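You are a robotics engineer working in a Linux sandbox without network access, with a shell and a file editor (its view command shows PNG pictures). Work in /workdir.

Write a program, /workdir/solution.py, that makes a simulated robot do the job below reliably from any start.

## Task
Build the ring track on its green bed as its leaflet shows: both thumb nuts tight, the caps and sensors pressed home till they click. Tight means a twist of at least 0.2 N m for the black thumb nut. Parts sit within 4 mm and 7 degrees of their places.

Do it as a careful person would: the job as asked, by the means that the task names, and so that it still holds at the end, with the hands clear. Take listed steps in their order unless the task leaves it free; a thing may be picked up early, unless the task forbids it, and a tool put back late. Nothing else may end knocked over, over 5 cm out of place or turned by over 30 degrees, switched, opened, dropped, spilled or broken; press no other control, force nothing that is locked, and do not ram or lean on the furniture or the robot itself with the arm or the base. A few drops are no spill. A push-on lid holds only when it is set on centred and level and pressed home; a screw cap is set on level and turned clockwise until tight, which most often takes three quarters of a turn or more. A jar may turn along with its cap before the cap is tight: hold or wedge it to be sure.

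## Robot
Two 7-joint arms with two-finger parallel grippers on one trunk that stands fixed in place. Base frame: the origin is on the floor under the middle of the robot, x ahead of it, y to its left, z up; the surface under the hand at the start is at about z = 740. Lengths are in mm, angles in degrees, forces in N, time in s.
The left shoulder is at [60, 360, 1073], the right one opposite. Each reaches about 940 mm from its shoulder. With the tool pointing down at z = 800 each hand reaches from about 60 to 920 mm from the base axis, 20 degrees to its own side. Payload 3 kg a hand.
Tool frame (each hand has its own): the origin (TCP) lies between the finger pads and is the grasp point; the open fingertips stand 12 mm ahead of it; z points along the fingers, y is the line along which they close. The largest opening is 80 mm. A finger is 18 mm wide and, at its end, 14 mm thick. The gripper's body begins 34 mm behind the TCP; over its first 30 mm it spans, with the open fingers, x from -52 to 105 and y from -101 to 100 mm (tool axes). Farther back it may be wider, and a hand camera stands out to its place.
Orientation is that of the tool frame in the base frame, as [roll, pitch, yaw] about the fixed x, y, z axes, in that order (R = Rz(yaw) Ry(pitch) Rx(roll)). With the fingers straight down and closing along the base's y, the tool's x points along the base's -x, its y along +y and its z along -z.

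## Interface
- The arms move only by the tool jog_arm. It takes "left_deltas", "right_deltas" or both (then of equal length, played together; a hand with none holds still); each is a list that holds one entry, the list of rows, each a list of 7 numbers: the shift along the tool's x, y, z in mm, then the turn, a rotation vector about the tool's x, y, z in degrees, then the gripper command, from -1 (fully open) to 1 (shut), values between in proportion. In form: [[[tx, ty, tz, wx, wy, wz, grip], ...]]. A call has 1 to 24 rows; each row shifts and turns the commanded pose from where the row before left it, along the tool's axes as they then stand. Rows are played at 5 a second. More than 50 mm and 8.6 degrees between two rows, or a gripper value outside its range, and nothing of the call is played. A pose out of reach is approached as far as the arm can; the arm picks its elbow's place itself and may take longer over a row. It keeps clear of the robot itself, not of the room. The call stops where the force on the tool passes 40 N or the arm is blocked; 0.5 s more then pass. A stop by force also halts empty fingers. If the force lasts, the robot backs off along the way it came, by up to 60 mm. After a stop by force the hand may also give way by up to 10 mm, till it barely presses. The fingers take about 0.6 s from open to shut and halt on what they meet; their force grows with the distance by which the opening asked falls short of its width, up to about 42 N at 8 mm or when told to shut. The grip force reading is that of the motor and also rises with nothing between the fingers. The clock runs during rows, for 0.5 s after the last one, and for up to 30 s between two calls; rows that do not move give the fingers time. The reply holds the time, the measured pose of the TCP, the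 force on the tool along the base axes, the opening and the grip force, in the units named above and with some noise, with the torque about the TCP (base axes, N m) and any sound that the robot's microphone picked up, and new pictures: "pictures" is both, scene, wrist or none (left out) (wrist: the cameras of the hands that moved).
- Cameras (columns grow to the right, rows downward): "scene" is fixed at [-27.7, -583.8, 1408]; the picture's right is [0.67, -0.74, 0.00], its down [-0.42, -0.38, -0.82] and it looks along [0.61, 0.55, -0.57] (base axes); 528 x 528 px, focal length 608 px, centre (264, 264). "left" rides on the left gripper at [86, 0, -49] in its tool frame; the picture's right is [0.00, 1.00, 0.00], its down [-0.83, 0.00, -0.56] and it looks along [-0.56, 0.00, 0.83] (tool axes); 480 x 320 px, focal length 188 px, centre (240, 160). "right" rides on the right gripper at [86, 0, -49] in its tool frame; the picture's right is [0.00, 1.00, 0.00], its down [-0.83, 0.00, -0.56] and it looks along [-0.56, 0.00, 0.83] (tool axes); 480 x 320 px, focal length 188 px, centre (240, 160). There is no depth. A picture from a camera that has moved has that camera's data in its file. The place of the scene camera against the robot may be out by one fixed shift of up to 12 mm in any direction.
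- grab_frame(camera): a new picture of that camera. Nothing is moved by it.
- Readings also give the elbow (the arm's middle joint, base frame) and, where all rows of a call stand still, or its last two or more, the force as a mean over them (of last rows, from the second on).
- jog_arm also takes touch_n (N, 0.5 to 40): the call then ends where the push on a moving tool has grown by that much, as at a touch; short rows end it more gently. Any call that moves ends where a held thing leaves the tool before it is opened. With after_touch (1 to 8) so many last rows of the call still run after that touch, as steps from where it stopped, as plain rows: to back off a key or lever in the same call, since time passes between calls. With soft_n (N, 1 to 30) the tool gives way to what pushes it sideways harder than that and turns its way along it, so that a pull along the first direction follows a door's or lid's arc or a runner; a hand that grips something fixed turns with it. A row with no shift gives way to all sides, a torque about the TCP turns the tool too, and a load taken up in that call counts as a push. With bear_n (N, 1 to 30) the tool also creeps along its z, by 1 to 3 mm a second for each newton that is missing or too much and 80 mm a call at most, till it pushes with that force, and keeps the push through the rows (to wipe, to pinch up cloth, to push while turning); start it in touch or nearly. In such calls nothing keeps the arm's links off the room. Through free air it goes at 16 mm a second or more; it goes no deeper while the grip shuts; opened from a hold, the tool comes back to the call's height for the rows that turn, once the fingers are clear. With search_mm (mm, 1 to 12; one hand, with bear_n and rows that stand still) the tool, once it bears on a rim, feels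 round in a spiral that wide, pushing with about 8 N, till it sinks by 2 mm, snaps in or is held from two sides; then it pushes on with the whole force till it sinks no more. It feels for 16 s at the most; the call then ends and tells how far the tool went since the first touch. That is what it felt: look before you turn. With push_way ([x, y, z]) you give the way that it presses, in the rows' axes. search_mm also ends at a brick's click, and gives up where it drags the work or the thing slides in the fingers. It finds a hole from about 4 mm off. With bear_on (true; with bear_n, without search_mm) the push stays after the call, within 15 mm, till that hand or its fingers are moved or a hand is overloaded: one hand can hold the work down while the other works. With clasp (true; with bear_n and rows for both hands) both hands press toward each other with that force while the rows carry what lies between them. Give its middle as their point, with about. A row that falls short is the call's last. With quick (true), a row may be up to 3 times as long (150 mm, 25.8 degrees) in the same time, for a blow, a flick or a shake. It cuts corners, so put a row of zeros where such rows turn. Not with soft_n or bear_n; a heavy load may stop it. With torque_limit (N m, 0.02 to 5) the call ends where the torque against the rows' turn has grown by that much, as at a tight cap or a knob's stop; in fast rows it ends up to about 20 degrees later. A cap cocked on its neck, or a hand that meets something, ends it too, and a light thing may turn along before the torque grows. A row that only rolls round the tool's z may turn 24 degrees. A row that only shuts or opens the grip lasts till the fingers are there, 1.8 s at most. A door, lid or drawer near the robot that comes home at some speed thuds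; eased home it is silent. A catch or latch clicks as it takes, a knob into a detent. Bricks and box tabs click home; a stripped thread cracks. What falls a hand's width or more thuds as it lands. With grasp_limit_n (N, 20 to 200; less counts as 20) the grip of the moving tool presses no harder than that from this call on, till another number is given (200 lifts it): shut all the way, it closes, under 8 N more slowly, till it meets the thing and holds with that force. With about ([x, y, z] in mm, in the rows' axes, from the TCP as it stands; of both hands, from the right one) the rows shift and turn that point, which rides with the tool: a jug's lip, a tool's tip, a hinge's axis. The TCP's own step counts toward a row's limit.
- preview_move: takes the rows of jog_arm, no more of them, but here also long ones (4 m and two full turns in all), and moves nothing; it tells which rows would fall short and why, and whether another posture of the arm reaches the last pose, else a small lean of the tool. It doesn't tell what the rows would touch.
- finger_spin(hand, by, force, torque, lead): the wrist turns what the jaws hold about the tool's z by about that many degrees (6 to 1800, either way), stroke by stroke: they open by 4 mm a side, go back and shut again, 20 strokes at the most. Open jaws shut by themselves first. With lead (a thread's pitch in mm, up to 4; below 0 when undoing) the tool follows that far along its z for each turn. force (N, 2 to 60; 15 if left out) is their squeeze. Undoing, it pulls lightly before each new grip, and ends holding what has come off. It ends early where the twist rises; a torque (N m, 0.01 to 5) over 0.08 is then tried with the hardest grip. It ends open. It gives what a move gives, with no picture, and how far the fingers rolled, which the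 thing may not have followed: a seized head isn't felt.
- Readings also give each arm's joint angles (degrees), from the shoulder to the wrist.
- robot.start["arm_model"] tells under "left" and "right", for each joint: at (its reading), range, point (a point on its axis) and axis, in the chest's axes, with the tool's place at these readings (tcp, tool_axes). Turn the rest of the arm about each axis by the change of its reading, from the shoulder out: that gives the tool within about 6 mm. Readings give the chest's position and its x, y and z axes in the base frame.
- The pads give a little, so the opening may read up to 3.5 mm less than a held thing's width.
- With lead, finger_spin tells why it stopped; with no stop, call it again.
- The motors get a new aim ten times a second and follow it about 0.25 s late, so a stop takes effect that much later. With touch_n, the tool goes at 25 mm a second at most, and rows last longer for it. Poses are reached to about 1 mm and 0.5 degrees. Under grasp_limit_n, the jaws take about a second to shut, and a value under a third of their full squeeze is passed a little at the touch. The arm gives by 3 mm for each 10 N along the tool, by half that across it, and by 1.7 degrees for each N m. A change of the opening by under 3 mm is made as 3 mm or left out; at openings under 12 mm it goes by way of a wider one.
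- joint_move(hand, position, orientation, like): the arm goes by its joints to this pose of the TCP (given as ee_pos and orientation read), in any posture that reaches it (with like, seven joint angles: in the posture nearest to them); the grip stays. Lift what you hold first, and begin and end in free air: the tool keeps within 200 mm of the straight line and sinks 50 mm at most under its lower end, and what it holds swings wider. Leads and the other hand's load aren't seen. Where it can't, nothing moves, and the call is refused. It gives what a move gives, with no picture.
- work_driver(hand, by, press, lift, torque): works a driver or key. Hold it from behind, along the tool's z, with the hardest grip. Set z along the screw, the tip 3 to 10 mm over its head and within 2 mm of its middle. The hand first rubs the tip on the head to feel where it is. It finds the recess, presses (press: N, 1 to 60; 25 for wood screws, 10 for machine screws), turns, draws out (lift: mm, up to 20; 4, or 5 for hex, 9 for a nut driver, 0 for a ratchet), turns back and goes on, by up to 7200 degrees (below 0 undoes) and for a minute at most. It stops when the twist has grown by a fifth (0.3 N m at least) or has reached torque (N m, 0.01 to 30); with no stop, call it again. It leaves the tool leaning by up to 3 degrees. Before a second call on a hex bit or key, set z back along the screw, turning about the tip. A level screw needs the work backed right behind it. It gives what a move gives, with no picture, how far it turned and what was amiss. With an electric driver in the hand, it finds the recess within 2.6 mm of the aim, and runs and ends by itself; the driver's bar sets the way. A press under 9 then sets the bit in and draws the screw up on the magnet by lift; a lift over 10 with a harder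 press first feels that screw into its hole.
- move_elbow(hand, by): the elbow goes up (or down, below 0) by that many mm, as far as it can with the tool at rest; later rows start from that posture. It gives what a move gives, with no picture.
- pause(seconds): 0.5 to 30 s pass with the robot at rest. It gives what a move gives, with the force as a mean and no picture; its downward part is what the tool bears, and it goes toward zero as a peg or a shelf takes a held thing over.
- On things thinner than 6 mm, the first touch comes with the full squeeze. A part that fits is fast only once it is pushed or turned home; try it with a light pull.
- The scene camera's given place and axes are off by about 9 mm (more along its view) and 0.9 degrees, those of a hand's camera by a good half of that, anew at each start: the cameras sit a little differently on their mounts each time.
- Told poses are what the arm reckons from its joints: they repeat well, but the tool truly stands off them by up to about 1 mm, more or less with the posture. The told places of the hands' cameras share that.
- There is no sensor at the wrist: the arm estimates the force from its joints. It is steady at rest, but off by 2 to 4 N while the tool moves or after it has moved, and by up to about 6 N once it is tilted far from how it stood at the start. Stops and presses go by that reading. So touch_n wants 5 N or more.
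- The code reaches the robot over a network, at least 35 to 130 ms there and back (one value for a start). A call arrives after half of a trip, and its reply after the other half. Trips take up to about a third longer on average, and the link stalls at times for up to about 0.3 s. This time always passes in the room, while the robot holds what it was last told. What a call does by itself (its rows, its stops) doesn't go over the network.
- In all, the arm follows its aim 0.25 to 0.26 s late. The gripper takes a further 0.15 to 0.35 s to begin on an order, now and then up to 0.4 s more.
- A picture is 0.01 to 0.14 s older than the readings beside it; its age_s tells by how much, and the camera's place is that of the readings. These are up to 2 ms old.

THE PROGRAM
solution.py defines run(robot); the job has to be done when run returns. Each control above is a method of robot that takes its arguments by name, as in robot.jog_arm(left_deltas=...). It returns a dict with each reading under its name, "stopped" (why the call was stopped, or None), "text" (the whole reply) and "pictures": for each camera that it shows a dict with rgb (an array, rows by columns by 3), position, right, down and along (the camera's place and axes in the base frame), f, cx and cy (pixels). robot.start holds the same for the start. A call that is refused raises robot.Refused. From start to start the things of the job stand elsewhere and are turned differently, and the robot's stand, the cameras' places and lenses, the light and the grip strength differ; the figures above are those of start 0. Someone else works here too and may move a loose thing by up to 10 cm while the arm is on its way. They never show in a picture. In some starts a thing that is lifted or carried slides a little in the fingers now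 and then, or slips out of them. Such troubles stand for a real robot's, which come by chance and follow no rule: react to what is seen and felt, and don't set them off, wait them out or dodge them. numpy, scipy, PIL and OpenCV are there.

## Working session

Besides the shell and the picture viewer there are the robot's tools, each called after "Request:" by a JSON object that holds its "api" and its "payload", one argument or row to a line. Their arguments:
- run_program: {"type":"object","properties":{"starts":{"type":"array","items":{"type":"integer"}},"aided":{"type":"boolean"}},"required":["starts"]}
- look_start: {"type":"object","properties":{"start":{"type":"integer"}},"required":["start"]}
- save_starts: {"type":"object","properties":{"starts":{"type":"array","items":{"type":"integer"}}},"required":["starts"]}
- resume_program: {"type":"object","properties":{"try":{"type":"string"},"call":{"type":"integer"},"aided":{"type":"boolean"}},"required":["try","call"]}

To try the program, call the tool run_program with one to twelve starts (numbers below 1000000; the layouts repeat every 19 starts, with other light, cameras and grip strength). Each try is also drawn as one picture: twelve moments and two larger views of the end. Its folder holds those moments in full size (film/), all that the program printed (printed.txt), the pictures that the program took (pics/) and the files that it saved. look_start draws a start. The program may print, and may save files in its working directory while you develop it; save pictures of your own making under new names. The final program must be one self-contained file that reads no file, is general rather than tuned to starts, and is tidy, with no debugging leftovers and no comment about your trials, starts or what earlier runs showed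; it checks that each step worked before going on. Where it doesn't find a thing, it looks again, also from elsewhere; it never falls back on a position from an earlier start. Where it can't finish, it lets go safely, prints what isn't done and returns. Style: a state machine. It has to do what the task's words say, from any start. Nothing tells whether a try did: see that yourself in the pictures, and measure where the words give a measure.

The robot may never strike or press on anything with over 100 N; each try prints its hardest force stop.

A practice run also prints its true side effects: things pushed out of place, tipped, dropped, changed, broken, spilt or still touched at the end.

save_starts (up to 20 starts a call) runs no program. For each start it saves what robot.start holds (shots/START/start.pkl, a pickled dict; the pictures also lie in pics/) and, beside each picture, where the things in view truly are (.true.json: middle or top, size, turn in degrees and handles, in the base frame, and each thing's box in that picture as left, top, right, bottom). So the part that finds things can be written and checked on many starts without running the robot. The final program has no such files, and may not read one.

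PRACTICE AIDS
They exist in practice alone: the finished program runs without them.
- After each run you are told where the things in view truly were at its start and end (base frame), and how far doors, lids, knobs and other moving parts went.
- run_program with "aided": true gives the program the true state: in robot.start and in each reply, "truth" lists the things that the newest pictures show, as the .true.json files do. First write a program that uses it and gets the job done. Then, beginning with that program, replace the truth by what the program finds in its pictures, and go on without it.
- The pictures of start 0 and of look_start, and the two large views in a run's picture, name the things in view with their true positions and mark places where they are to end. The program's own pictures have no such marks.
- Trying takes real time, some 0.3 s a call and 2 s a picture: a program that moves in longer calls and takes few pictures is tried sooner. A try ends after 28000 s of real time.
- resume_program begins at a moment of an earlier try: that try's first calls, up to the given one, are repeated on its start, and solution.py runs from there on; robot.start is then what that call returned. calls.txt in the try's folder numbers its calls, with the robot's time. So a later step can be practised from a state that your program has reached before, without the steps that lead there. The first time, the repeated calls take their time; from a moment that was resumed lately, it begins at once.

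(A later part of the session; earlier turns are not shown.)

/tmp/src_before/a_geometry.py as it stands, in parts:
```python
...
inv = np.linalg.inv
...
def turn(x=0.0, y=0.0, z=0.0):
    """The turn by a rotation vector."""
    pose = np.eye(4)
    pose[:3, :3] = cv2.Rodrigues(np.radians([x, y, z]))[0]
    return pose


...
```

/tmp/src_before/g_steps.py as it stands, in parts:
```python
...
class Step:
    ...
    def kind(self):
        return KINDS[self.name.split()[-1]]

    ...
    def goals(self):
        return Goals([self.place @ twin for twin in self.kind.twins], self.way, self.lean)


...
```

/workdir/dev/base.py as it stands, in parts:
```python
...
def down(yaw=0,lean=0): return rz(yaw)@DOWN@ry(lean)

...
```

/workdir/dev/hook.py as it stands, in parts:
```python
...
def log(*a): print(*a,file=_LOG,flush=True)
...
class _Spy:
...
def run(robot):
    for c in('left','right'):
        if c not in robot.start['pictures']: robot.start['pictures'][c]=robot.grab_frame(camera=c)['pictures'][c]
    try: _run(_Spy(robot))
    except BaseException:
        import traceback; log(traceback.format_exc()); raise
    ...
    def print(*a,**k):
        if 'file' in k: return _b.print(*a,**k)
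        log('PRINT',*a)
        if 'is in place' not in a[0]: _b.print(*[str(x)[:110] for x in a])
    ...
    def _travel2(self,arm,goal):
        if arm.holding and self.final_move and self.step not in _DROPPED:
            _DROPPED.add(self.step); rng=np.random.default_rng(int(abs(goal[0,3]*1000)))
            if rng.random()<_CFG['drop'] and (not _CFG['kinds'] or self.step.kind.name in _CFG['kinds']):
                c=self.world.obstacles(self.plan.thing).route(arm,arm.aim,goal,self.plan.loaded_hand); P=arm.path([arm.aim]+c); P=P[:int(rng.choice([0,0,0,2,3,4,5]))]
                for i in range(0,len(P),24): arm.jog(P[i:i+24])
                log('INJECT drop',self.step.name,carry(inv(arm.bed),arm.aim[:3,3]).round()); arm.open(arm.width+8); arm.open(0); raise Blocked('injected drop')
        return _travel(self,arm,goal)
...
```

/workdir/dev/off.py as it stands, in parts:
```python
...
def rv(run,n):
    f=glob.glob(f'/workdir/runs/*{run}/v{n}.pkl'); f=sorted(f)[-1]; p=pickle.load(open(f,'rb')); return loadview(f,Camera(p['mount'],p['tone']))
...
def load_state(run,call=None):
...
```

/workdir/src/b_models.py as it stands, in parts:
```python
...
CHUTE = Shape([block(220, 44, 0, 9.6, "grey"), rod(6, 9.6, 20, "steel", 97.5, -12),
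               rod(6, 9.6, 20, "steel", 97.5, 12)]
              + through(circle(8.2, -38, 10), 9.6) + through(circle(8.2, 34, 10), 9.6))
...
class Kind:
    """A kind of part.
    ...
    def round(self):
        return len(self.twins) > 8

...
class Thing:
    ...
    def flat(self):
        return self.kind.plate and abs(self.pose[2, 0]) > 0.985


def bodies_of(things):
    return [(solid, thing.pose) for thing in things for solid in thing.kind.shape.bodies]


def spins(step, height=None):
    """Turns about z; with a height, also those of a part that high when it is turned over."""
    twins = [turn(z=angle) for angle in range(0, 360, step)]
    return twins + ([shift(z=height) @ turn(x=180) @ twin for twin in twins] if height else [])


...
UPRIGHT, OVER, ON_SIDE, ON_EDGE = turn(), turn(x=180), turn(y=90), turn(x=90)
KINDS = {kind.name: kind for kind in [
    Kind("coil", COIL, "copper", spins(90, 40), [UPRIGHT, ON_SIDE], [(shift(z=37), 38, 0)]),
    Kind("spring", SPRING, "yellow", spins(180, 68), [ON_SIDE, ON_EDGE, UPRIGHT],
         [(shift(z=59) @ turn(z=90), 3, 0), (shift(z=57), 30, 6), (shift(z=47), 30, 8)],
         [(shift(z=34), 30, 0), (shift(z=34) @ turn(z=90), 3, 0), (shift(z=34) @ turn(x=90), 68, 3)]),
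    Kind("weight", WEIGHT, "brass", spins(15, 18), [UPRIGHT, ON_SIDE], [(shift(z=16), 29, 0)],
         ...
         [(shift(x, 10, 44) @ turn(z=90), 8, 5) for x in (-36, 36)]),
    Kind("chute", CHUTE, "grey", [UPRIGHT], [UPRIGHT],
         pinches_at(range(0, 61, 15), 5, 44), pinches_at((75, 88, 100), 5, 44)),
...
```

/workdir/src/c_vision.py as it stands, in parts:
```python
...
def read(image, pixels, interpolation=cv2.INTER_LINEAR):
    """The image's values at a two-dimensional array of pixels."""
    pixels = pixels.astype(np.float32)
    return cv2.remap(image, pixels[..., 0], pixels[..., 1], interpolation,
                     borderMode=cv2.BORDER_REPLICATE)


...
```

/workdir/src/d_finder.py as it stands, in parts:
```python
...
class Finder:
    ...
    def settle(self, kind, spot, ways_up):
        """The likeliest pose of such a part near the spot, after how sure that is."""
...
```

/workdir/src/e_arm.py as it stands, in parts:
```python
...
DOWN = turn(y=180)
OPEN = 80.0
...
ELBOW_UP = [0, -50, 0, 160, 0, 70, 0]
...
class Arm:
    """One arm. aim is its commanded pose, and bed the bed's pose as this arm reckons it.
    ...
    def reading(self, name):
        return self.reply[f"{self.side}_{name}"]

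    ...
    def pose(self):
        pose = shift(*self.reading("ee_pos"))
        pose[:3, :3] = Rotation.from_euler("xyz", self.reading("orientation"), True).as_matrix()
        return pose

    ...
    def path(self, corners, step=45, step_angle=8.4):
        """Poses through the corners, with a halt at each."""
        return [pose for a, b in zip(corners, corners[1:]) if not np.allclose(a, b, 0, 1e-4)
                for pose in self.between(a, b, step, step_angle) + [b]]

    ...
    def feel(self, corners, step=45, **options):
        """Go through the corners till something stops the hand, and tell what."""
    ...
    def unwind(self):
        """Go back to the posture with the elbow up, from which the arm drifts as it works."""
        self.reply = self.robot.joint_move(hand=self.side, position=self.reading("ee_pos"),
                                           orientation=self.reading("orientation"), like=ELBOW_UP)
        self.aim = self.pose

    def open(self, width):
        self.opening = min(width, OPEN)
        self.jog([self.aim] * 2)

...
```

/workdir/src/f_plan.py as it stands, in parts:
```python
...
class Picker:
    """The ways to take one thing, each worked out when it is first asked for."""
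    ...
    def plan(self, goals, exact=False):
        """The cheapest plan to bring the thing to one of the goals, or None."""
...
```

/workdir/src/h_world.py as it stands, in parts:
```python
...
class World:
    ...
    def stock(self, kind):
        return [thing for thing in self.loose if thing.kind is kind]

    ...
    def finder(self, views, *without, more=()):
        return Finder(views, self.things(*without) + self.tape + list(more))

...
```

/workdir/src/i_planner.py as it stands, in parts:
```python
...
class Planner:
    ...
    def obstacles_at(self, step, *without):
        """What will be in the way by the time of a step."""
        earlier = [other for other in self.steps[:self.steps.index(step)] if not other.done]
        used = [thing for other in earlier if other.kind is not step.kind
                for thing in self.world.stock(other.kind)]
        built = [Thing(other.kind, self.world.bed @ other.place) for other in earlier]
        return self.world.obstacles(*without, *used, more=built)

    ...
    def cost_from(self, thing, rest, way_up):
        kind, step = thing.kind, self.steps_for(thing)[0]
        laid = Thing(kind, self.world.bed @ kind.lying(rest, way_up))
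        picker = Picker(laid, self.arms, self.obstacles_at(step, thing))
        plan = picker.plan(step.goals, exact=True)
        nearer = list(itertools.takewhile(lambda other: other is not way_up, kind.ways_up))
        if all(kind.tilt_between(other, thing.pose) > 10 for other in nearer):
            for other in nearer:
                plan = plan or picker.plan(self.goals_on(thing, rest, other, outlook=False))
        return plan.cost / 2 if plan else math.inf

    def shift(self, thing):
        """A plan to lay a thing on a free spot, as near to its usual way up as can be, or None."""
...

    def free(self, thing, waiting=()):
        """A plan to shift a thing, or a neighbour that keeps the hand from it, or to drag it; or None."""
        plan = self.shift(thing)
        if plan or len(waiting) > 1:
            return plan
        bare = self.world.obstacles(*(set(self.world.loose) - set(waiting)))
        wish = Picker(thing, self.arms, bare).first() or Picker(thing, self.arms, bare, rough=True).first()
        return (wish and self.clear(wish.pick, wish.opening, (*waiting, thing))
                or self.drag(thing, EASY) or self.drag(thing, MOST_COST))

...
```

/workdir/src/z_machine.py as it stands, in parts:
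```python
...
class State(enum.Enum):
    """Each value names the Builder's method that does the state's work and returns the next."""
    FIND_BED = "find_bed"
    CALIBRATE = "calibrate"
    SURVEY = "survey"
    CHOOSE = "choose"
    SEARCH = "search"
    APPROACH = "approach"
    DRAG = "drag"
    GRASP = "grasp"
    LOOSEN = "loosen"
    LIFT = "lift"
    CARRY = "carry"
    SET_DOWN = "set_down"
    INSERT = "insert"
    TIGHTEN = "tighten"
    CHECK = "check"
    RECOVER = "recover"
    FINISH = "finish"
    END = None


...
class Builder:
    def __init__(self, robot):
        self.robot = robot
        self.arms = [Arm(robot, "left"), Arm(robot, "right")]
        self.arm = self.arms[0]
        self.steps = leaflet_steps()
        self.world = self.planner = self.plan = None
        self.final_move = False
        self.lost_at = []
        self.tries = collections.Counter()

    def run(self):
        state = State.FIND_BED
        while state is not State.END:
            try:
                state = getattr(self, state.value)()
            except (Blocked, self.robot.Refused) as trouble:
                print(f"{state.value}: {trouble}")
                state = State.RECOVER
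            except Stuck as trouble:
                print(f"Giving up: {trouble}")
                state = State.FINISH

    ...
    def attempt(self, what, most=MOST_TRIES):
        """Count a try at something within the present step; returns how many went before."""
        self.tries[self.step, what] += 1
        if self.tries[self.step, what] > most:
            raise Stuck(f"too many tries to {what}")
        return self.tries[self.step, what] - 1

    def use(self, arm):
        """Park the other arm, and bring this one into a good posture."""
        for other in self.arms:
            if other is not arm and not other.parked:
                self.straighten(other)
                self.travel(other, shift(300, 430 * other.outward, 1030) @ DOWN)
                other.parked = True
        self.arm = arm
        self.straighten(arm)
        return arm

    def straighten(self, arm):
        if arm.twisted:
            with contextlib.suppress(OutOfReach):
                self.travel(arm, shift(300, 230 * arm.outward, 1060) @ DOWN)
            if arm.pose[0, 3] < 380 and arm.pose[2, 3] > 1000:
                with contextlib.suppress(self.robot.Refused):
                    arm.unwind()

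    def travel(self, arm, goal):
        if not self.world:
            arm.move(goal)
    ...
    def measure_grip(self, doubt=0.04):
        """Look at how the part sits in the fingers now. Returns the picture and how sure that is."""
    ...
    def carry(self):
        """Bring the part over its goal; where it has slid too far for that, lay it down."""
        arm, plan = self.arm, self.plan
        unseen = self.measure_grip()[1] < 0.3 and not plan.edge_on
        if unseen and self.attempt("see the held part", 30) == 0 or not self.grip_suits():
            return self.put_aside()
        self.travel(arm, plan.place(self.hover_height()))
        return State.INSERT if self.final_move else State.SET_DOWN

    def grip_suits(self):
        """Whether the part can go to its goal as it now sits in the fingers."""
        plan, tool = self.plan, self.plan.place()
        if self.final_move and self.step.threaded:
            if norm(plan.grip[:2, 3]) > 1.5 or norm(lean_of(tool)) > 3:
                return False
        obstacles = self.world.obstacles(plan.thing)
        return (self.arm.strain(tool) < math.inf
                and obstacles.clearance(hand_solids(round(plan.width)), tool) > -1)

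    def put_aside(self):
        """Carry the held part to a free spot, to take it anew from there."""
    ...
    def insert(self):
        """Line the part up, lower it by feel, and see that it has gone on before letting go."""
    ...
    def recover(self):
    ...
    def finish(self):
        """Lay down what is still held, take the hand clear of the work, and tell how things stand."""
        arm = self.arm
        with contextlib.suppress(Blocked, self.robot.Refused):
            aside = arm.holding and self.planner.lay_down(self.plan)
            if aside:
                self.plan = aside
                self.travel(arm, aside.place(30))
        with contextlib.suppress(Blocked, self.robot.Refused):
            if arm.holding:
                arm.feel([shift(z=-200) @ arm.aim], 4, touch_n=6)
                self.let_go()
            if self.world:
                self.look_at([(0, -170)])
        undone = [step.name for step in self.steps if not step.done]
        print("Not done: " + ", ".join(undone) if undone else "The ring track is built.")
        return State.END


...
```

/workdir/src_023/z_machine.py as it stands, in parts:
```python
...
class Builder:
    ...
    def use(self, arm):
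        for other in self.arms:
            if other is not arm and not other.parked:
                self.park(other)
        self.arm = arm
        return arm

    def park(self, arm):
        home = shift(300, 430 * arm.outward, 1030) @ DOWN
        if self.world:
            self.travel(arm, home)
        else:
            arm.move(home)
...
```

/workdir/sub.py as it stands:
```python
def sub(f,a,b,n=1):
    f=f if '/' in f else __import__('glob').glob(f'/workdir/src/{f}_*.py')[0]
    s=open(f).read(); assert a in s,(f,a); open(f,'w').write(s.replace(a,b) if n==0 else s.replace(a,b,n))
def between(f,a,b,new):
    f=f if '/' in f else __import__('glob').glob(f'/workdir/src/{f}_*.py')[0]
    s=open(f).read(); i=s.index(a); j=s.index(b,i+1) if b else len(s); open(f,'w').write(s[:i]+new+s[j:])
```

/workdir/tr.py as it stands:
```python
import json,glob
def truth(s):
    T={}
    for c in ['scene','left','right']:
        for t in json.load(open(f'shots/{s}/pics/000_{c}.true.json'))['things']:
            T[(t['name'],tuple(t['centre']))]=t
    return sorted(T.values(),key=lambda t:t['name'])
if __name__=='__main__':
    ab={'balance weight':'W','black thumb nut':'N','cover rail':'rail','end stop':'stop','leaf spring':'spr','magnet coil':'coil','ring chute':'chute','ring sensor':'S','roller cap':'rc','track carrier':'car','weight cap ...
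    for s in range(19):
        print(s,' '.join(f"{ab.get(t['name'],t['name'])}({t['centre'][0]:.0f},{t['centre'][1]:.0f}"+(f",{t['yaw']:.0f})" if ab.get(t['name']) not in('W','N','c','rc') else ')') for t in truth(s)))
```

```bash
cd /workdir; grep -v "   view" runs/039_start171/log.txt | cut -c1-200 | awk '/^   #/{ if(st ~ /drag|grasp|carry|lift/ && n<40) {print; n++}; next} /^STATE/{st=$0} {print}' | head -100
```

```text
STATE choose chute call 307
plan chute [-278.  128.   10.] ASIDE DRAG to [-282.1   27.8] left cost 0.5 leans 0 0 [-73.2   0.   21.7]  3s
STATE approach chute call 309
follow chute 0.73 [-0.6 -0.2 -0.1  0.   0.   0.1]
follow chute 0.69 [-0.2  0.  -0.2  0.   0.1  0. ]
STATE drag chute call 314
   #315 jog l t507 [648.2 271.7 762.5] F [-0.6  0.5  1.4] w 5.6 touch_n=6 stopped in row 20 (left hand): TOUCH
   #316 jog l t512 [550.6 275.  762.3] F [1.8 2.1 6.7] w 5.2 bear_n=7
   #317 jog l t513 [548.7 274.9 799. ] F [-1.   0.9 -0.7] w 5.6
STATE search chute call 317
follow chute -0.19 [-1.  -4.1 -0.  -0.  -1.8 -0.1]
found chute[-281.   33.   10.] tilt0 missing [] clutter 2s
STATE choose chute call 323
plan chute [-281.   33.   10.] final right cost 18.2 leans 30 30 [-60.    0.   16.6]  1s
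STATE approach chute call 326
follow chute 0.95 [-0.2 -0.3  0.2 -0.  -0.  -0. ]
follow chute 0.95 [-0.   0.2  0.2  0.   0.1  0. ]
STATE grasp chute call 332
   #333 jog r t541 [566.3 274.  757.7] F [ 0.3  1.2 -0.7] w 56.9 touch_n=10
   #334 jog r t543 [566.2 273.8 757.8] F [ 0.2  0.4 -0.8] w 43.9
STATE lift chute call 334
   #335 jog r t544 [566.6 273.6 792.6] F [ 1.4 -0.6 -1.2] w 43.9
STATE carry chute call 335
   #336 jog r t545 [566.6 273.6 792.5] F [ 1.2 -0.5 -1.3] w 43.9
inhand 0.91 [ 0.2 -0.1  0.3  0.1 -1.9 -0.1] true [48. -0. 38.] tilt 2 err [-0.  0. -1.]
   #337 jog r t551 [592.2  53.1 909.6] F [ 0.2  0.3 -0.5] w 10.6 stopped in row 22 (right hand): the held thing left the tool
PRINT carry: the right arm was stopped: stopped in row 22 (right hand): the held thing left the tool; the commanded pose is now the measured one
STATE recover chute call 337
STATE search chute call 340
follow chute -0.01 [-4.6 -4.3 -0.4  1.1  1.2  0.4]
found chute[-107.   91.   10.] tilt0 missing [] clutter 4s
STATE choose chute call 346
plan chute [-107.   91.   10.] ASIDE to [-230.   10.] left cost 10.4 leans 0 0 [88.  -0.  13.4]  1s
STATE approach chute call 349
follow chute 0.68 [-4.9  3.   0.  -0.  -0.  -1.6]
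follow chute 0.64 [-0.9 -0.2  0.1 -0.  -0.1  0.2]
STATE grasp chute call 354
   #355 jog l t583 [635.4 163.6 754.8] F [-0.2  1.1 -0.4] w 57.4 touch_n=10
   #356 jog l t585 [635.5 163.7 754.8] F [ 0.1  1.4 -0.1] w 43.9
STATE lift chute call 356
   #357 jog l t587 [634.8 163.1 788.6] F [-0.2  1.  -3.2] w 43.9
STATE carry chute call 357
   #358 jog l t587 [634.7 163.3 788.8] F [ 0.3  1.1 -3.2] w 43.9
inhand 0.50 [ 0.  -0.1 -0.8  0.  -0.4  0.2] true [-83.  -1.  13.] tilt 179 err [ -5.   1. -11.]
   #359 jog l t590 [527.5 264.4 783.6] F [-0.4  0.1 -2.1] w 43.9
STATE set_down chute call 359
inhand 0.52 [ 0.  -0.   0.1  0.   0.2 -0. ] true [-84.  -0.  13.] tilt 179 err [ -4.   0. -11.]
STATE search chute call 363
follow chute -0.04 [ 1.4 -4.4 -0.  -0.2 -0.8  0.3]
found chute[-230.   12.   10.] tilt0 missing [] clutter 2s
STATE choose chute call 369
plan chute [-230.   12.   10.] final left cost 3.8 leans 0 0 [ 0.  -0.  13.5]  0s
STATE approach chute call 371
follow chute 0.69 [ 5.3 -0.1  0.   0.   0.   0.1]
follow chute 0.64 [ 0.2 -0.4  0.   0.   0.   0.3]
STATE grasp chute call 377
   #378 jog l t621 [601.8 223.  754.5] F [-1.   1.   0.9] w 58.0 touch_n=10
   #379 jog l t622 [601.2 223.7 754.5] F [-1.   2.4  0.5] w 43.9
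STATE lift chute call 379
   #380 jog l t624 [601.  223.8 789.3] F [-0.9  1.1 -3.9] w 43.9
STATE carry chute call 380
   #381 jog l t624 [601.  223.8 789.3] F [-0.6  1.2 -3.7] w 43.9
inhand 0.65 [-0.2  0.2 -5.9 -0.   1.4  0.2] true [-1.  0.  9.] tilt 177 err [  1.  -0. -12.]
   #382 jog l t630 [593.3 -20.2 898.6] F [-0.4  1.8 -2.3] w 43.9
STATE insert chute call 382
inhand 0.78 [ 0.  -0.2  0.7  0.   1.2  0.5] true [-1.  0.  9.] tilt 178 err [  1.  -0. -10.]
inhand 0.77 [ 0.2 -0.  -0.   0.  -0.   0. ] true [-1. -1. 10.] tilt 180 err [  1.   0. -11.]
base carrier 0.00 [-0.  0.  0.  0.  0.  0.]
seat [594.2 -19.6 851.9] shift [0. 0. 0.]
inhand 0.75 [-0.2  0.  -0.1 -0.1 -0.1 -0.6] true [-1. -1.  9.] tilt 180 err [  1.   1. -11.]
inhand 0.76 [ 0.1  0.  -0.   0.  -0.1 -0. ] true [-1. -0.  9.] tilt 180 err [  1.   0. -11.]
STATE carry chute call 391
   #392 jog l t664 [593.  -23.3 895.3] F [-1.1  1.8 -3.6] w 43.9
inhand 0.76 [ 0. -0. -0.  0.  0.  0.] true [-1. -0.  9.] tilt 180 err [  1.   0. -11.]
   #393 jog l t667 [593.2 -19.9 897.5] F [-0.5  0.1 -2.7] w 43.9
STATE insert chute call 393
inhand 0.77 [-0.  0.  0. -0.  0. -0.] true [-1. -0.  9.] tilt 180 err [  1.   0. -11.]
inhand 0.76 [ 0. -0.  0.  0. -0.  0.] true [-1.  0.  9.] tilt 180 err [  1.  -0. -11.]
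base carrier 0.00 [-0.  0.  0.  0.  0.  0.]
seat [594.2 -19.5 851.8] shift [0. 0. 0.]
inhand 0.77 [ 0.2  0.  -0.1 -0.   0.  -0.1] true [-1. -0.  9.] tilt 180 err [  1.   0. -11.]
inhand 0.75 [-0.1  0.  -0.1 -0.  -0.1 -0. ] true [-1.  0.  9.] tilt 180 err [  1.  -0. -11.]
STATE carry chute call 402
   #403 jog l t701 [593.6 -21.9 896. ] F [-0.7  1.  -3.1] w 43.9
inhand 0.76 [-0.2 -0.   0.  -0.   0.   0. ] true [-1.  0.  9.] tilt 180 err [  1.  -0. -11.]
   #404 jog l t703 [593.9 -19.4 897.9] F [-0.2  0.4 -3.2] w 43.9
STATE insert chute call 404
inhand 0.78 [-0.1 -0.  -0.  -0.  -0.  -0. ] true [-1.  0.  9.] tilt 180 err [  1.  -0. -11.]
STATE set_down chute call 406
inhand 0.72 [-0.  -0.  -0.1 -0.   0.   0. ] true [-1.  0.  9.] tilt 179 err [  0.  -0. -11.]
STATE search chute call 410
follow chute -0.06 [ 3.1 -3.9 -0.  -0.2 -2.1 -0.9]
found chute[-231.   11.   10.] tilt0 missing [] clutter 2s
STATE choose chute call 416
plan chute [-231.   11.   10.] final left cost 3.9 leans 0 0 [-0.   0.  13.5]  0s
STATE approach chute call 418
follow chute 0.66 [ 9.7  0.8  0.  -0.   0.   0.6]
follow chute 0.65 [ 2.3 -0.2  0.1  0.   0.  -0.2]
STATE grasp chute call 424
   #425 jog l t742 [594.3 227.1 754.7] F [0.8 1.2 1.1] w 58.0 touch_n=10
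```

```bash
cd /workdir; python - <<'E'
from sub import *
sub('b','''Kind("chute", CHUTE, "grey", [UPRIGHT], [UPRIGHT],''','''Kind("chute", CHUTE, "grey", [UPRIGHT], [UPRIGHT, turn(y=-2.8) @ OVER],''')
E
cat > dev/t_over.py <<'E'
# can upright and upside-down long parts be told apart?
import sys; sys.path.insert(0,'/workdir/dev')
from off import *
name=sys.argv[1]; full={'chute':'ring chute','rail':'cover rail'}[name]; K=KINDS[name]
for d in sorted(sum((glob.glob(f'runs/{a}*') for a in sys.argv[2:]),[])):
    L=open(d+'/log.txt').read(); run=d[5:]; cnt=collections.Counter()
    for m in re.finditer(r'STATE (search|approach) (?:\w+ )?(\w+) call (\d+)\n(.*?)(?=STATE)',L,re.S):
        if not (m[1]=='search' and f'found {name}' in m[4] or m[1]=='approach' and m[4].count(f'follow {name}')==2): continue
        cnt[m[1]]+=1
        if cnt[m[1]]>5: continue
        V=[rv(run,int(n)) for n in re.findall(r'view (\d+)',m[4])]
        tr=[t for v in V for t in v.truth or [] if t['name']==full]
        if not tr: continue
        w,arms,steps,pl=load_state(run,int(m[3])); F=w.finder(V,*w.stock(K)); t=tr[0]
        spot=shift(t['centre'][0]+2,t['centre'][1]-2,740)@turn(z=t['yaw']+1)
        r=[F.settle(K,spot,[u])[0] for u in K.ways_up]; over=(t.get('tilt') or 0)>90
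        print(run[-9:],m[1][:3],m[3],'OVER' if over else 'up',np.round(r,2),'WRONG' if (r[1]>r[0])!=over else '',flush=True)
E
python dev/t_over.py chute 039 038 035_start16[0-4]
```

```text
_start160 app 286 up [0.96 0.6 ] 
_start161 app 349 up [0.96 0.66] 
_start162 app 261 up [0.97 0.64] 
_start163 app 241 up [0.97 0.71] 
_start163 sea 254 up [0.92 0.69] 
_start163 app 262 up [0.95 0.69] 
_start164 app 248 up [0.97 0.62] 
_start161 app 308 up [0.96 0.66] 
_start166 sea 320 up [0.86 0.74] 
_start166 app 354 up [0.92 0.66] 
_start167 app 243 up [0.97 0.6 ] 
_start169 app 272 up [0.97 0.68] 
_start170 app 244 up [0.94 0.62] 
_start171 sea 287 up [0.9  0.78] 
_start171 sea 293 up [0.83 0.74] 
_start171 sea 299 up [0.82 0.73] 
_start172 app 338 up [0.96 0.67] 
_start171 app 309 up [0.69 0.51] 
_start171 sea 317 up [0.83 0.66] 
_start171 app 326 up [0.9  0.72] 
_start171 sea 340 OVER [0.57 0.73] 
_start171 app 349 OVER [0.62 0.83] 
_start171 sea 363 OVER [0.65 0.92] 
_start171 app 371 OVER [0.64 0.94] 
_start171 sea 410 OVER [0.62 0.93] 
_start171 app 418 OVER [0.56 0.94] 
_start171 sea 457 OVER [0.63 0.88] 
```

```bash
cd /workdir; python - <<'E'
from sub import *
sub('b','''        return self.kind.plate and abs(self.pose[2, 0]) > 0.985
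''','''        return self.kind.plate and abs(self.pose[2, 0]) > 0.985

    @property
    def face_down(self):
        """Whether it is a long part that only two hands can turn the right way up."""
        return self.kind.long and self.pose[2, 2] < -0.85
''')
sub('i','''        picker = Picker(laid, self.arms, self.obstacles_at(step, thing))
''','''        if laid.face_down:
            return 0 if thing.face_down else math.inf
        picker = Picker(laid, self.arms, self.obstacles_at(step, thing))
''')
sub('i','''    def free(self, thing, waiting=()):''','''    def hand_over(self, plan):
        """Where the hands meet to pass a face-down part between them, and the other hand's plan."""
        taker = next(arm for arm in self.arms if arm is not plan.arm)
        x, _, z = carry(self.world.bed, (0, -110, 250))
        meeting = min((shift(x, 0, z) @ turn(x=-90 * taker.outward) @ spin for spin in spins(180)),
                      key=lambda pose: (pose @ plan.grip)[0, 0])
        held_at = plan.grip[0, 3]
        beside = -math.copysign(max(45 - abs(held_at), 0), held_at)
        grip = min((shift(beside, 0, 11) @ DOWN @ spin for spin in spins(180)),
                   key=lambda grip: (meeting @ grip)[0, 0])
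        return meeting, replace(plan, arm=taker, grip=grip)

    def free(self, thing, waiting=()):''')
sub('z','''    SET_DOWN = "set_down"
''','''    TURN_OVER = "turn_over"
    SET_DOWN = "set_down"
''')
sub('z','''                self.travel(other, shift(300, 430 * other.outward, 1030) @ DOWN)
                other.parked = True
        self.arm = arm
        self.straighten(arm)
        return arm
''','''                self.park(other)
        self.arm = arm
        self.straighten(arm)
        return arm

    def park(self, arm):
        self.travel(arm, shift(300, 430 * arm.outward, 1030) @ DOWN)
        arm.parked = True
''')
sub('z','''        if unseen and self.attempt("see the held part", 30) == 0 or not self.grip_suits():
''','''        if plan.thing.face_down:
            return State.TURN_OVER
        if unseen and self.attempt("see the held part", 30) == 0 or not self.grip_suits():
''')
sub('z','''    def grip_suits(self):''','''    def turn_over(self):
        """Pass the part to the other hand, which takes it from its upper face and lays it down."""
        self.attempt("turn a part over", 6)
        giving, (meeting, taking) = self.plan, self.planner.hand_over(self.plan)
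        self.travel(giving.arm, meeting @ giving.grip)
        self.measure_grip()
        taking.thing.pose = giving.arm.pose @ inv(giving.grip)
        taking.arm.opening = OPEN
        self.travel(taking.arm, taking.pick @ shift(z=-70))
        if not taking.arm.feel([taking.pick], 5, touch_n=10):
            taking.arm.open(taking.width + 8)
            taking.arm.open(0)
        self.plan, empty = (taking, giving.arm) if taking.arm.holding else (giving, taking.arm)
        self.arm = self.plan.arm
        empty.open(OPEN)
        empty.feel([empty.aim @ shift(z=-70)], 15)
        self.park(empty)
        return self.put_aside()

    def grip_suits(self):''')
E
ls runs/039_start171/state3*; ./bd resume=039_start171:363 until=rail; python dev/lint.py; sed -n 1,3p runs/039_start171/calls.txt; grep -n "" runs/039_start171/calls.txt | sed -n '305,310p' | cut -c1-150; grep "#36[0-4] " runs/039_start171/log.txt | cut -c1-100; grep -E "^ *36[0-4]\b" runs/039_start171/calls.txt | cut -c1-150
```

```text
runs/039_start171/state307.pkl
runs/039_start171/state317.pkl
runs/039_start171/state323.pkl
runs/039_start171/state340.pkl
runs/039_start171/state346.pkl
runs/039_start171/state363.pkl
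runs/039_start171/state369.pkl
2353 lines
lines>110: []
1 1.9 s jog_arm
2 2.7 s jog_arm
3 4.4 s jog_arm
305:305 492.9 s jog_arm
306:306 493.0 s grab_frame
307:307 495.9 s preview_move
308:308 495.9 s preview_move
309:309 498.3 s jog_arm
310:310 499.2 s jog_arm
   #360 jog l t590 [527.7 264.1 783.5] F [-0.5  0.1 -2.1] w 43.9
   #361 jog l t595 [527.8 264.1 754.9] F [-0.5  0.5 -1.5] w 43.9 touch_n=6 stopped in row 18 (left h
   #362 jog l t596 [528.  263.9 754.8] F [-0.1  0.6  0.6] w 52.9
   #363 jog l t598 [527.6 264.  794.5] F [-0.4  0.2 -0.9] w 52.9
   #364 jog l t600 [524.  281.  920.8] F [ 0.   0.4 -1. ] w 79.9
360 594.9 s jog_arm
361 596.4 s jog_arm
362 597.8 s jog_arm
363 600.3 s jog_arm
364 601.0 s jog_arm
```

```bash
cd /workdir; tail -1 solution.py; grep -c turn_over solution.py
```

```text
_CFG.update({'resume': '/workdir/runs/039_start171/state363.pkl', 'until': 'rail'})
2
```

Request:
{"api": "resume_program", "payload": {
  "try": "039_start171",
  "call": 362,
  "aided": true
}}

```text
start 171: the program crashed; ended at 649 s after 28 calls; force stops 0; side effects: rt track is still touched; picture: runs/040_start171/film.png
truly, at the start (base frame, mm): leaf spring middle [524.0, -186.0, 780.0], turned -90.0 degrees; leaf spring middle [572.0, -190.0, 780.0], turned -90.0 degrees; magnet coil middle [689.0, -99.0, 760.0], turned 20.0 degrees; balance weight middle [433.0, -54.0, 749.0], turned -80.0 degrees; balance weight middle [570.0, -248.0, 749.0], turned -41.0 degrees; track carrier middle [707.0, 65.0, 768.0], turned -91.0 degrees; ring chute middle [643.0, 246.0, 750.0], turned -2.0 degrees; cover rail middle [464.0, 234.0, 744.0], turned -72.0 degrees; end stop middle [500.0, -336.0, 747.0], turned -7.0 degrees; weight cap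 middle [648.0, -326.0, 746.0], turned 102.0 degrees; weight cap middle [696.0, -298.0, 746.0], turned -16.0 degrees; black thumb nut middle [491.0, -278.0, 749.0], turned 117.0 degrees; black thumb nut middle [571.0, -384.0, 749.0], turned -147.0 degrees; ring sensor middle [703.0, -363.0, 748.0], turned -128.0 degrees; ring sensor middle [658.0, 39.0, 748.0], turned -63.0 degrees; bending roller middle [459.0, -427.0, 747.0], turned -90.0 degrees
truly, at the end (base frame, mm): leaf spring middle [594.0, -63.0, 797.0], turned -90.0 degrees; leaf spring middle [594.0, 43.0, 797.0], turned -90.0 degrees; magnet coil middle [594.0, -10.0, 780.0], turned 90.0 degrees; balance weight middle [594.0, 84.0, 769.0], turned -53.0 degrees; balance weight middle [594.0, -104.0, 769.0], turned -176.0 degrees; track carrier middle [594.0, -18.0, 843.0], turned -90.0 degrees; ring chute middle [484.0, -10.0, 990.0], turned 0.0 degrees; cover rail middle [464.0, 234.0, 744.0], turned -72.0 degrees; end stop middle [500.0, -336.0, 747.0], turned -7.0 degrees; weight cap middle [594.0, 84.0, 786.0], turned 148.0 degrees; weight cap middle [594.0, -104.0, 786.0], turned 42.0 degrees; black thumb nut middle [491.0, -278.0, 749.0], turned 117.0 degrees; black thumb nut middle [571.0, -384.0, 749.0], turned -147.0 degrees; ring sensor middle [703.0, -363.0, 748.0], turned -128.0 degrees; ring track leaflet middle [859.0, -13.0, 873.0], turned -91.0 degrees
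Traceback (most recent call last):
  File "solution.py", line 2273, in run
    try: _run(_Spy(robot))
         ~~~~^^^^^^^^^^^^^
  File "solution.py", line 2240, in run
    Builder(robot).run()
    ~~~~~~~~~~~~~~~~~~^^
  File "solution.py", line 1769, in run
    state = getattr(self, state.value)()
  File "solution.py", line 2303, in g
    t=_time.process_time(); r=f(self); t=_time.process_time()-t
                              ~^^^^^^
  File "solution.py", line 2075, in turn_over
    return self.put_aside()
           ~~~~~~~~~~~~~~^^
  File "solution.py", line 2090, in put_aside
    plan = self.planner.lay_down(self.plan)
  File "solution.py", line 1625, in lay_down
    return next(filter(None, plans), None)
  File "solution.py", line 1623, in <genexpr>
    plans = (replace(plan, cost=0).aimed(self.goals_on(thing, spot, way_up, outlook=False), obstacles)
             ~~~~~~~~~~~~~~~~~~~~~~~~~~~^^^^^^^^^^^^^^^^^^^^^^^^^^^^^^^^^^^^^^^^^^^^^^^^^^^^^^^^^^^^^^
  File "solution.py", line 1234, in aimed
    tools = self.arm.bed @ np.array(goals.poses) @ self.grip
            ~~~~~~~~~~~~~^~~~~~~~~~~~~~~~~~~~~~~
ValueError: matmul: Input operand 1 has a mismatch in its core dimension 0, with gufunc signature (n?,k),(k,m?)->(n?,m?) (size 0 is different from 4)
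```

```bash
cd /workdir; awk '/STATE turn_over/{f=1} f' runs/040_start171/log.txt | grep -v "   view" | cut -c1-200 | head -14; python - <<'E'
from sub import *
sub('f','''        tools = self.arm.bed @ np.array(goals.poses) @ self.grip''','''        tools = self.arm.bed @ np.reshape(goals.poses, (-1, 4, 4)) @ self.grip''')
sub('z','''        self.robot = robot
        self.arms''','''        self.troubles = (Blocked, robot.Refused, ValueError, cv2.error)
        self.arms''')
s=open('src/z_machine.py').read()
s=s.replace("except (Blocked, self.robot.Refused) as trouble","except self.troubles as trouble").replace("suppress(Blocked, self.robot.Refused)","suppress(*self.troubles)")
s=s.replace("""                with contextlib.suppress(self.robot.Refused):
                    arm.unwind()
""","""                arm.unwind()
""")
open('src/z_machine.py','w').write(s)
sub('e','''        self.reply = self.robot.joint_move(hand=self.side, position=self.reading("ee_pos"),
                                           orientation=self.reading("orientation"), like=ELBOW_UP)
        self.aim = self.pose
''','''        with contextlib.suppress(self.robot.Refused):
            self.reply = self.robot.joint_move(hand=self.side, position=self.reading("ee_pos"),
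                                               orientation=self.reading("orientation"), like=ELBOW_UP)
            self.aim = self.pose
''')
E
grep -n "self.robot" src/z_machine.py; ./bd resume=039_start171:363 until=rail
```

```text
STATE turn_over chute call 382
   #383 jog l t631 [483.7  -0.6 990.9] F [-0.6  0.5 -2.6] w 43.9
   #384 jog l t631 [483.8  -0.6 990.5] F [-0.2  0.5 -2.7] w 43.9
inhand 0.72 [-0.3 -0.   0.2  0.   0.1 -0. ] true [-1.  0.  9.] tilt 90 err [ 0. -1. -0.]
   #385 jog r t636 [451.6 -87.4 988.4] F [ 3.2 -0.6 -1.6] w 79.9
   #386 jog r t640 [438.6 -11.2 990.6] F [ 3.5 -1.9 -2. ] w 79.9 touch_n=10
   #387 jog r t641 [438.5 -11.2 990.6] F [ 3.5 -1.8 -2. ] w 51.8
   #388 jog r t643 [438.6 -11.2 990.8] F [ 3.1 -1.8 -1.9] w 43.9
   #389 jog l t644 [483.8  -0.6 990.5] F [-0.2 -0.6 -0.3] w 79.9
   #390 jog l t646 [490.   69.2 991.2] F [ 0.9 -0.5 -0.6] w 79.9
   #391 jog l t649 [ 300.3  430.1 1028.8] F [ 0.   0.3 -0.1] w 79.9
Traceback (most recent call last):
  File "solution.py", line 2273, in run
    try: _run(_Spy(robot))
2353 lines
```

Request:
{"api": "resume_program", "payload": {
  "try": "039_start171",
  "call": 362,
  "aided": true
}}

```text
start 171: the program ran to its end; ended at 756 s after 86 calls; force stops 0; side effects: none; picture: runs/041_start171/film.png
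truly, at the start (base frame, mm): leaf spring middle [524.0, -186.0, 780.0], turned -90.0 degrees; leaf spring middle [572.0, -190.0, 780.0], turned -90.0 degrees; magnet coil middle [689.0, -99.0, 760.0], turned 20.0 degrees; balance weight middle [433.0, -54.0, 749.0], turned -80.0 degrees; balance weight middle [570.0, -248.0, 749.0], turned -41.0 degrees; track carrier middle [707.0, 65.0, 768.0], turned -91.0 degrees; ring chute middle [643.0, 246.0, 750.0], turned -2.0 degrees; cover rail middle [464.0, 234.0, 744.0], turned -72.0 degrees; end stop middle [500.0, -336.0, 747.0], turned -7.0 degrees; weight cap middle [648.0, -326.0, 746.0], turned 102.0 degrees; weight cap middle [696.0, -298.0, 746.0], turned -16.0 degrees; black thumb nut middle [491.0, -278.0, 749.0], turned 117.0 degrees; black thumb nut middle [571.0, -384.0, 749.0], turned -147.0 degrees; ring sensor middle [703.0, -363.0, 748.0], turned -128.0 degrees; ring sensor middle [658.0, 39.0, 748.0], turned -63.0 degrees; bending roller middle [459.0, -427.0, 747.0], turned -90.0 degrees
truly, at the end (base frame, mm): leaf spring middle [594.0, -63.0, 797.0], turned -90.0 degrees; magnet coil middle [594.0, -10.0, 780.0], turned 90.0 degrees; balance weight middle [594.0, -104.0, 769.0], turned -176.0 degrees; track carrier middle [594.0, -18.0, 843.0], turned -90.0 degrees; ring chute middle [595.0, -20.0, 854.0], turned -90.0 degrees; cover rail middle [594.0, -10.0, 858.0], turned -90.0 degrees; end stop middle [500.0, -336.0, 747.0], turned -7.0 degrees; weight cap middle [594.0, -104.0, 786.0], turned 42.0 degrees; black thumb nut middle [491.0, -278.0, 749.0], turned 117.0 degrees; black thumb nut middle [571.0, -384.0, 749.0], turned -147.0 degrees; ring sensor middle [703.0, -363.0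, 748.0], turned -128.0 degrees; ring sensor middle [454.0, 53.0, 748.0], turned 78.0 degrees; ring track leaflet middle [859.0, -13.0, 873.0], turned -91.0 degrees
```

```bash
cd /workdir; python - <<'E'
s=open('dev/hook.py').read()
s=s.replace("P=P[:int(rng.choice([0,0,0,2,3,4,5]))]","P=P[:int(rng.integers(0,len(P)))]")
open('dev/hook.py','w').write(s)
E
rm -rf src_041; cp -r src src_041; ./bd drop=0.6 kinds=chute,rail,carrier,nut,stop,sensor
```

```text
2353 lines
```

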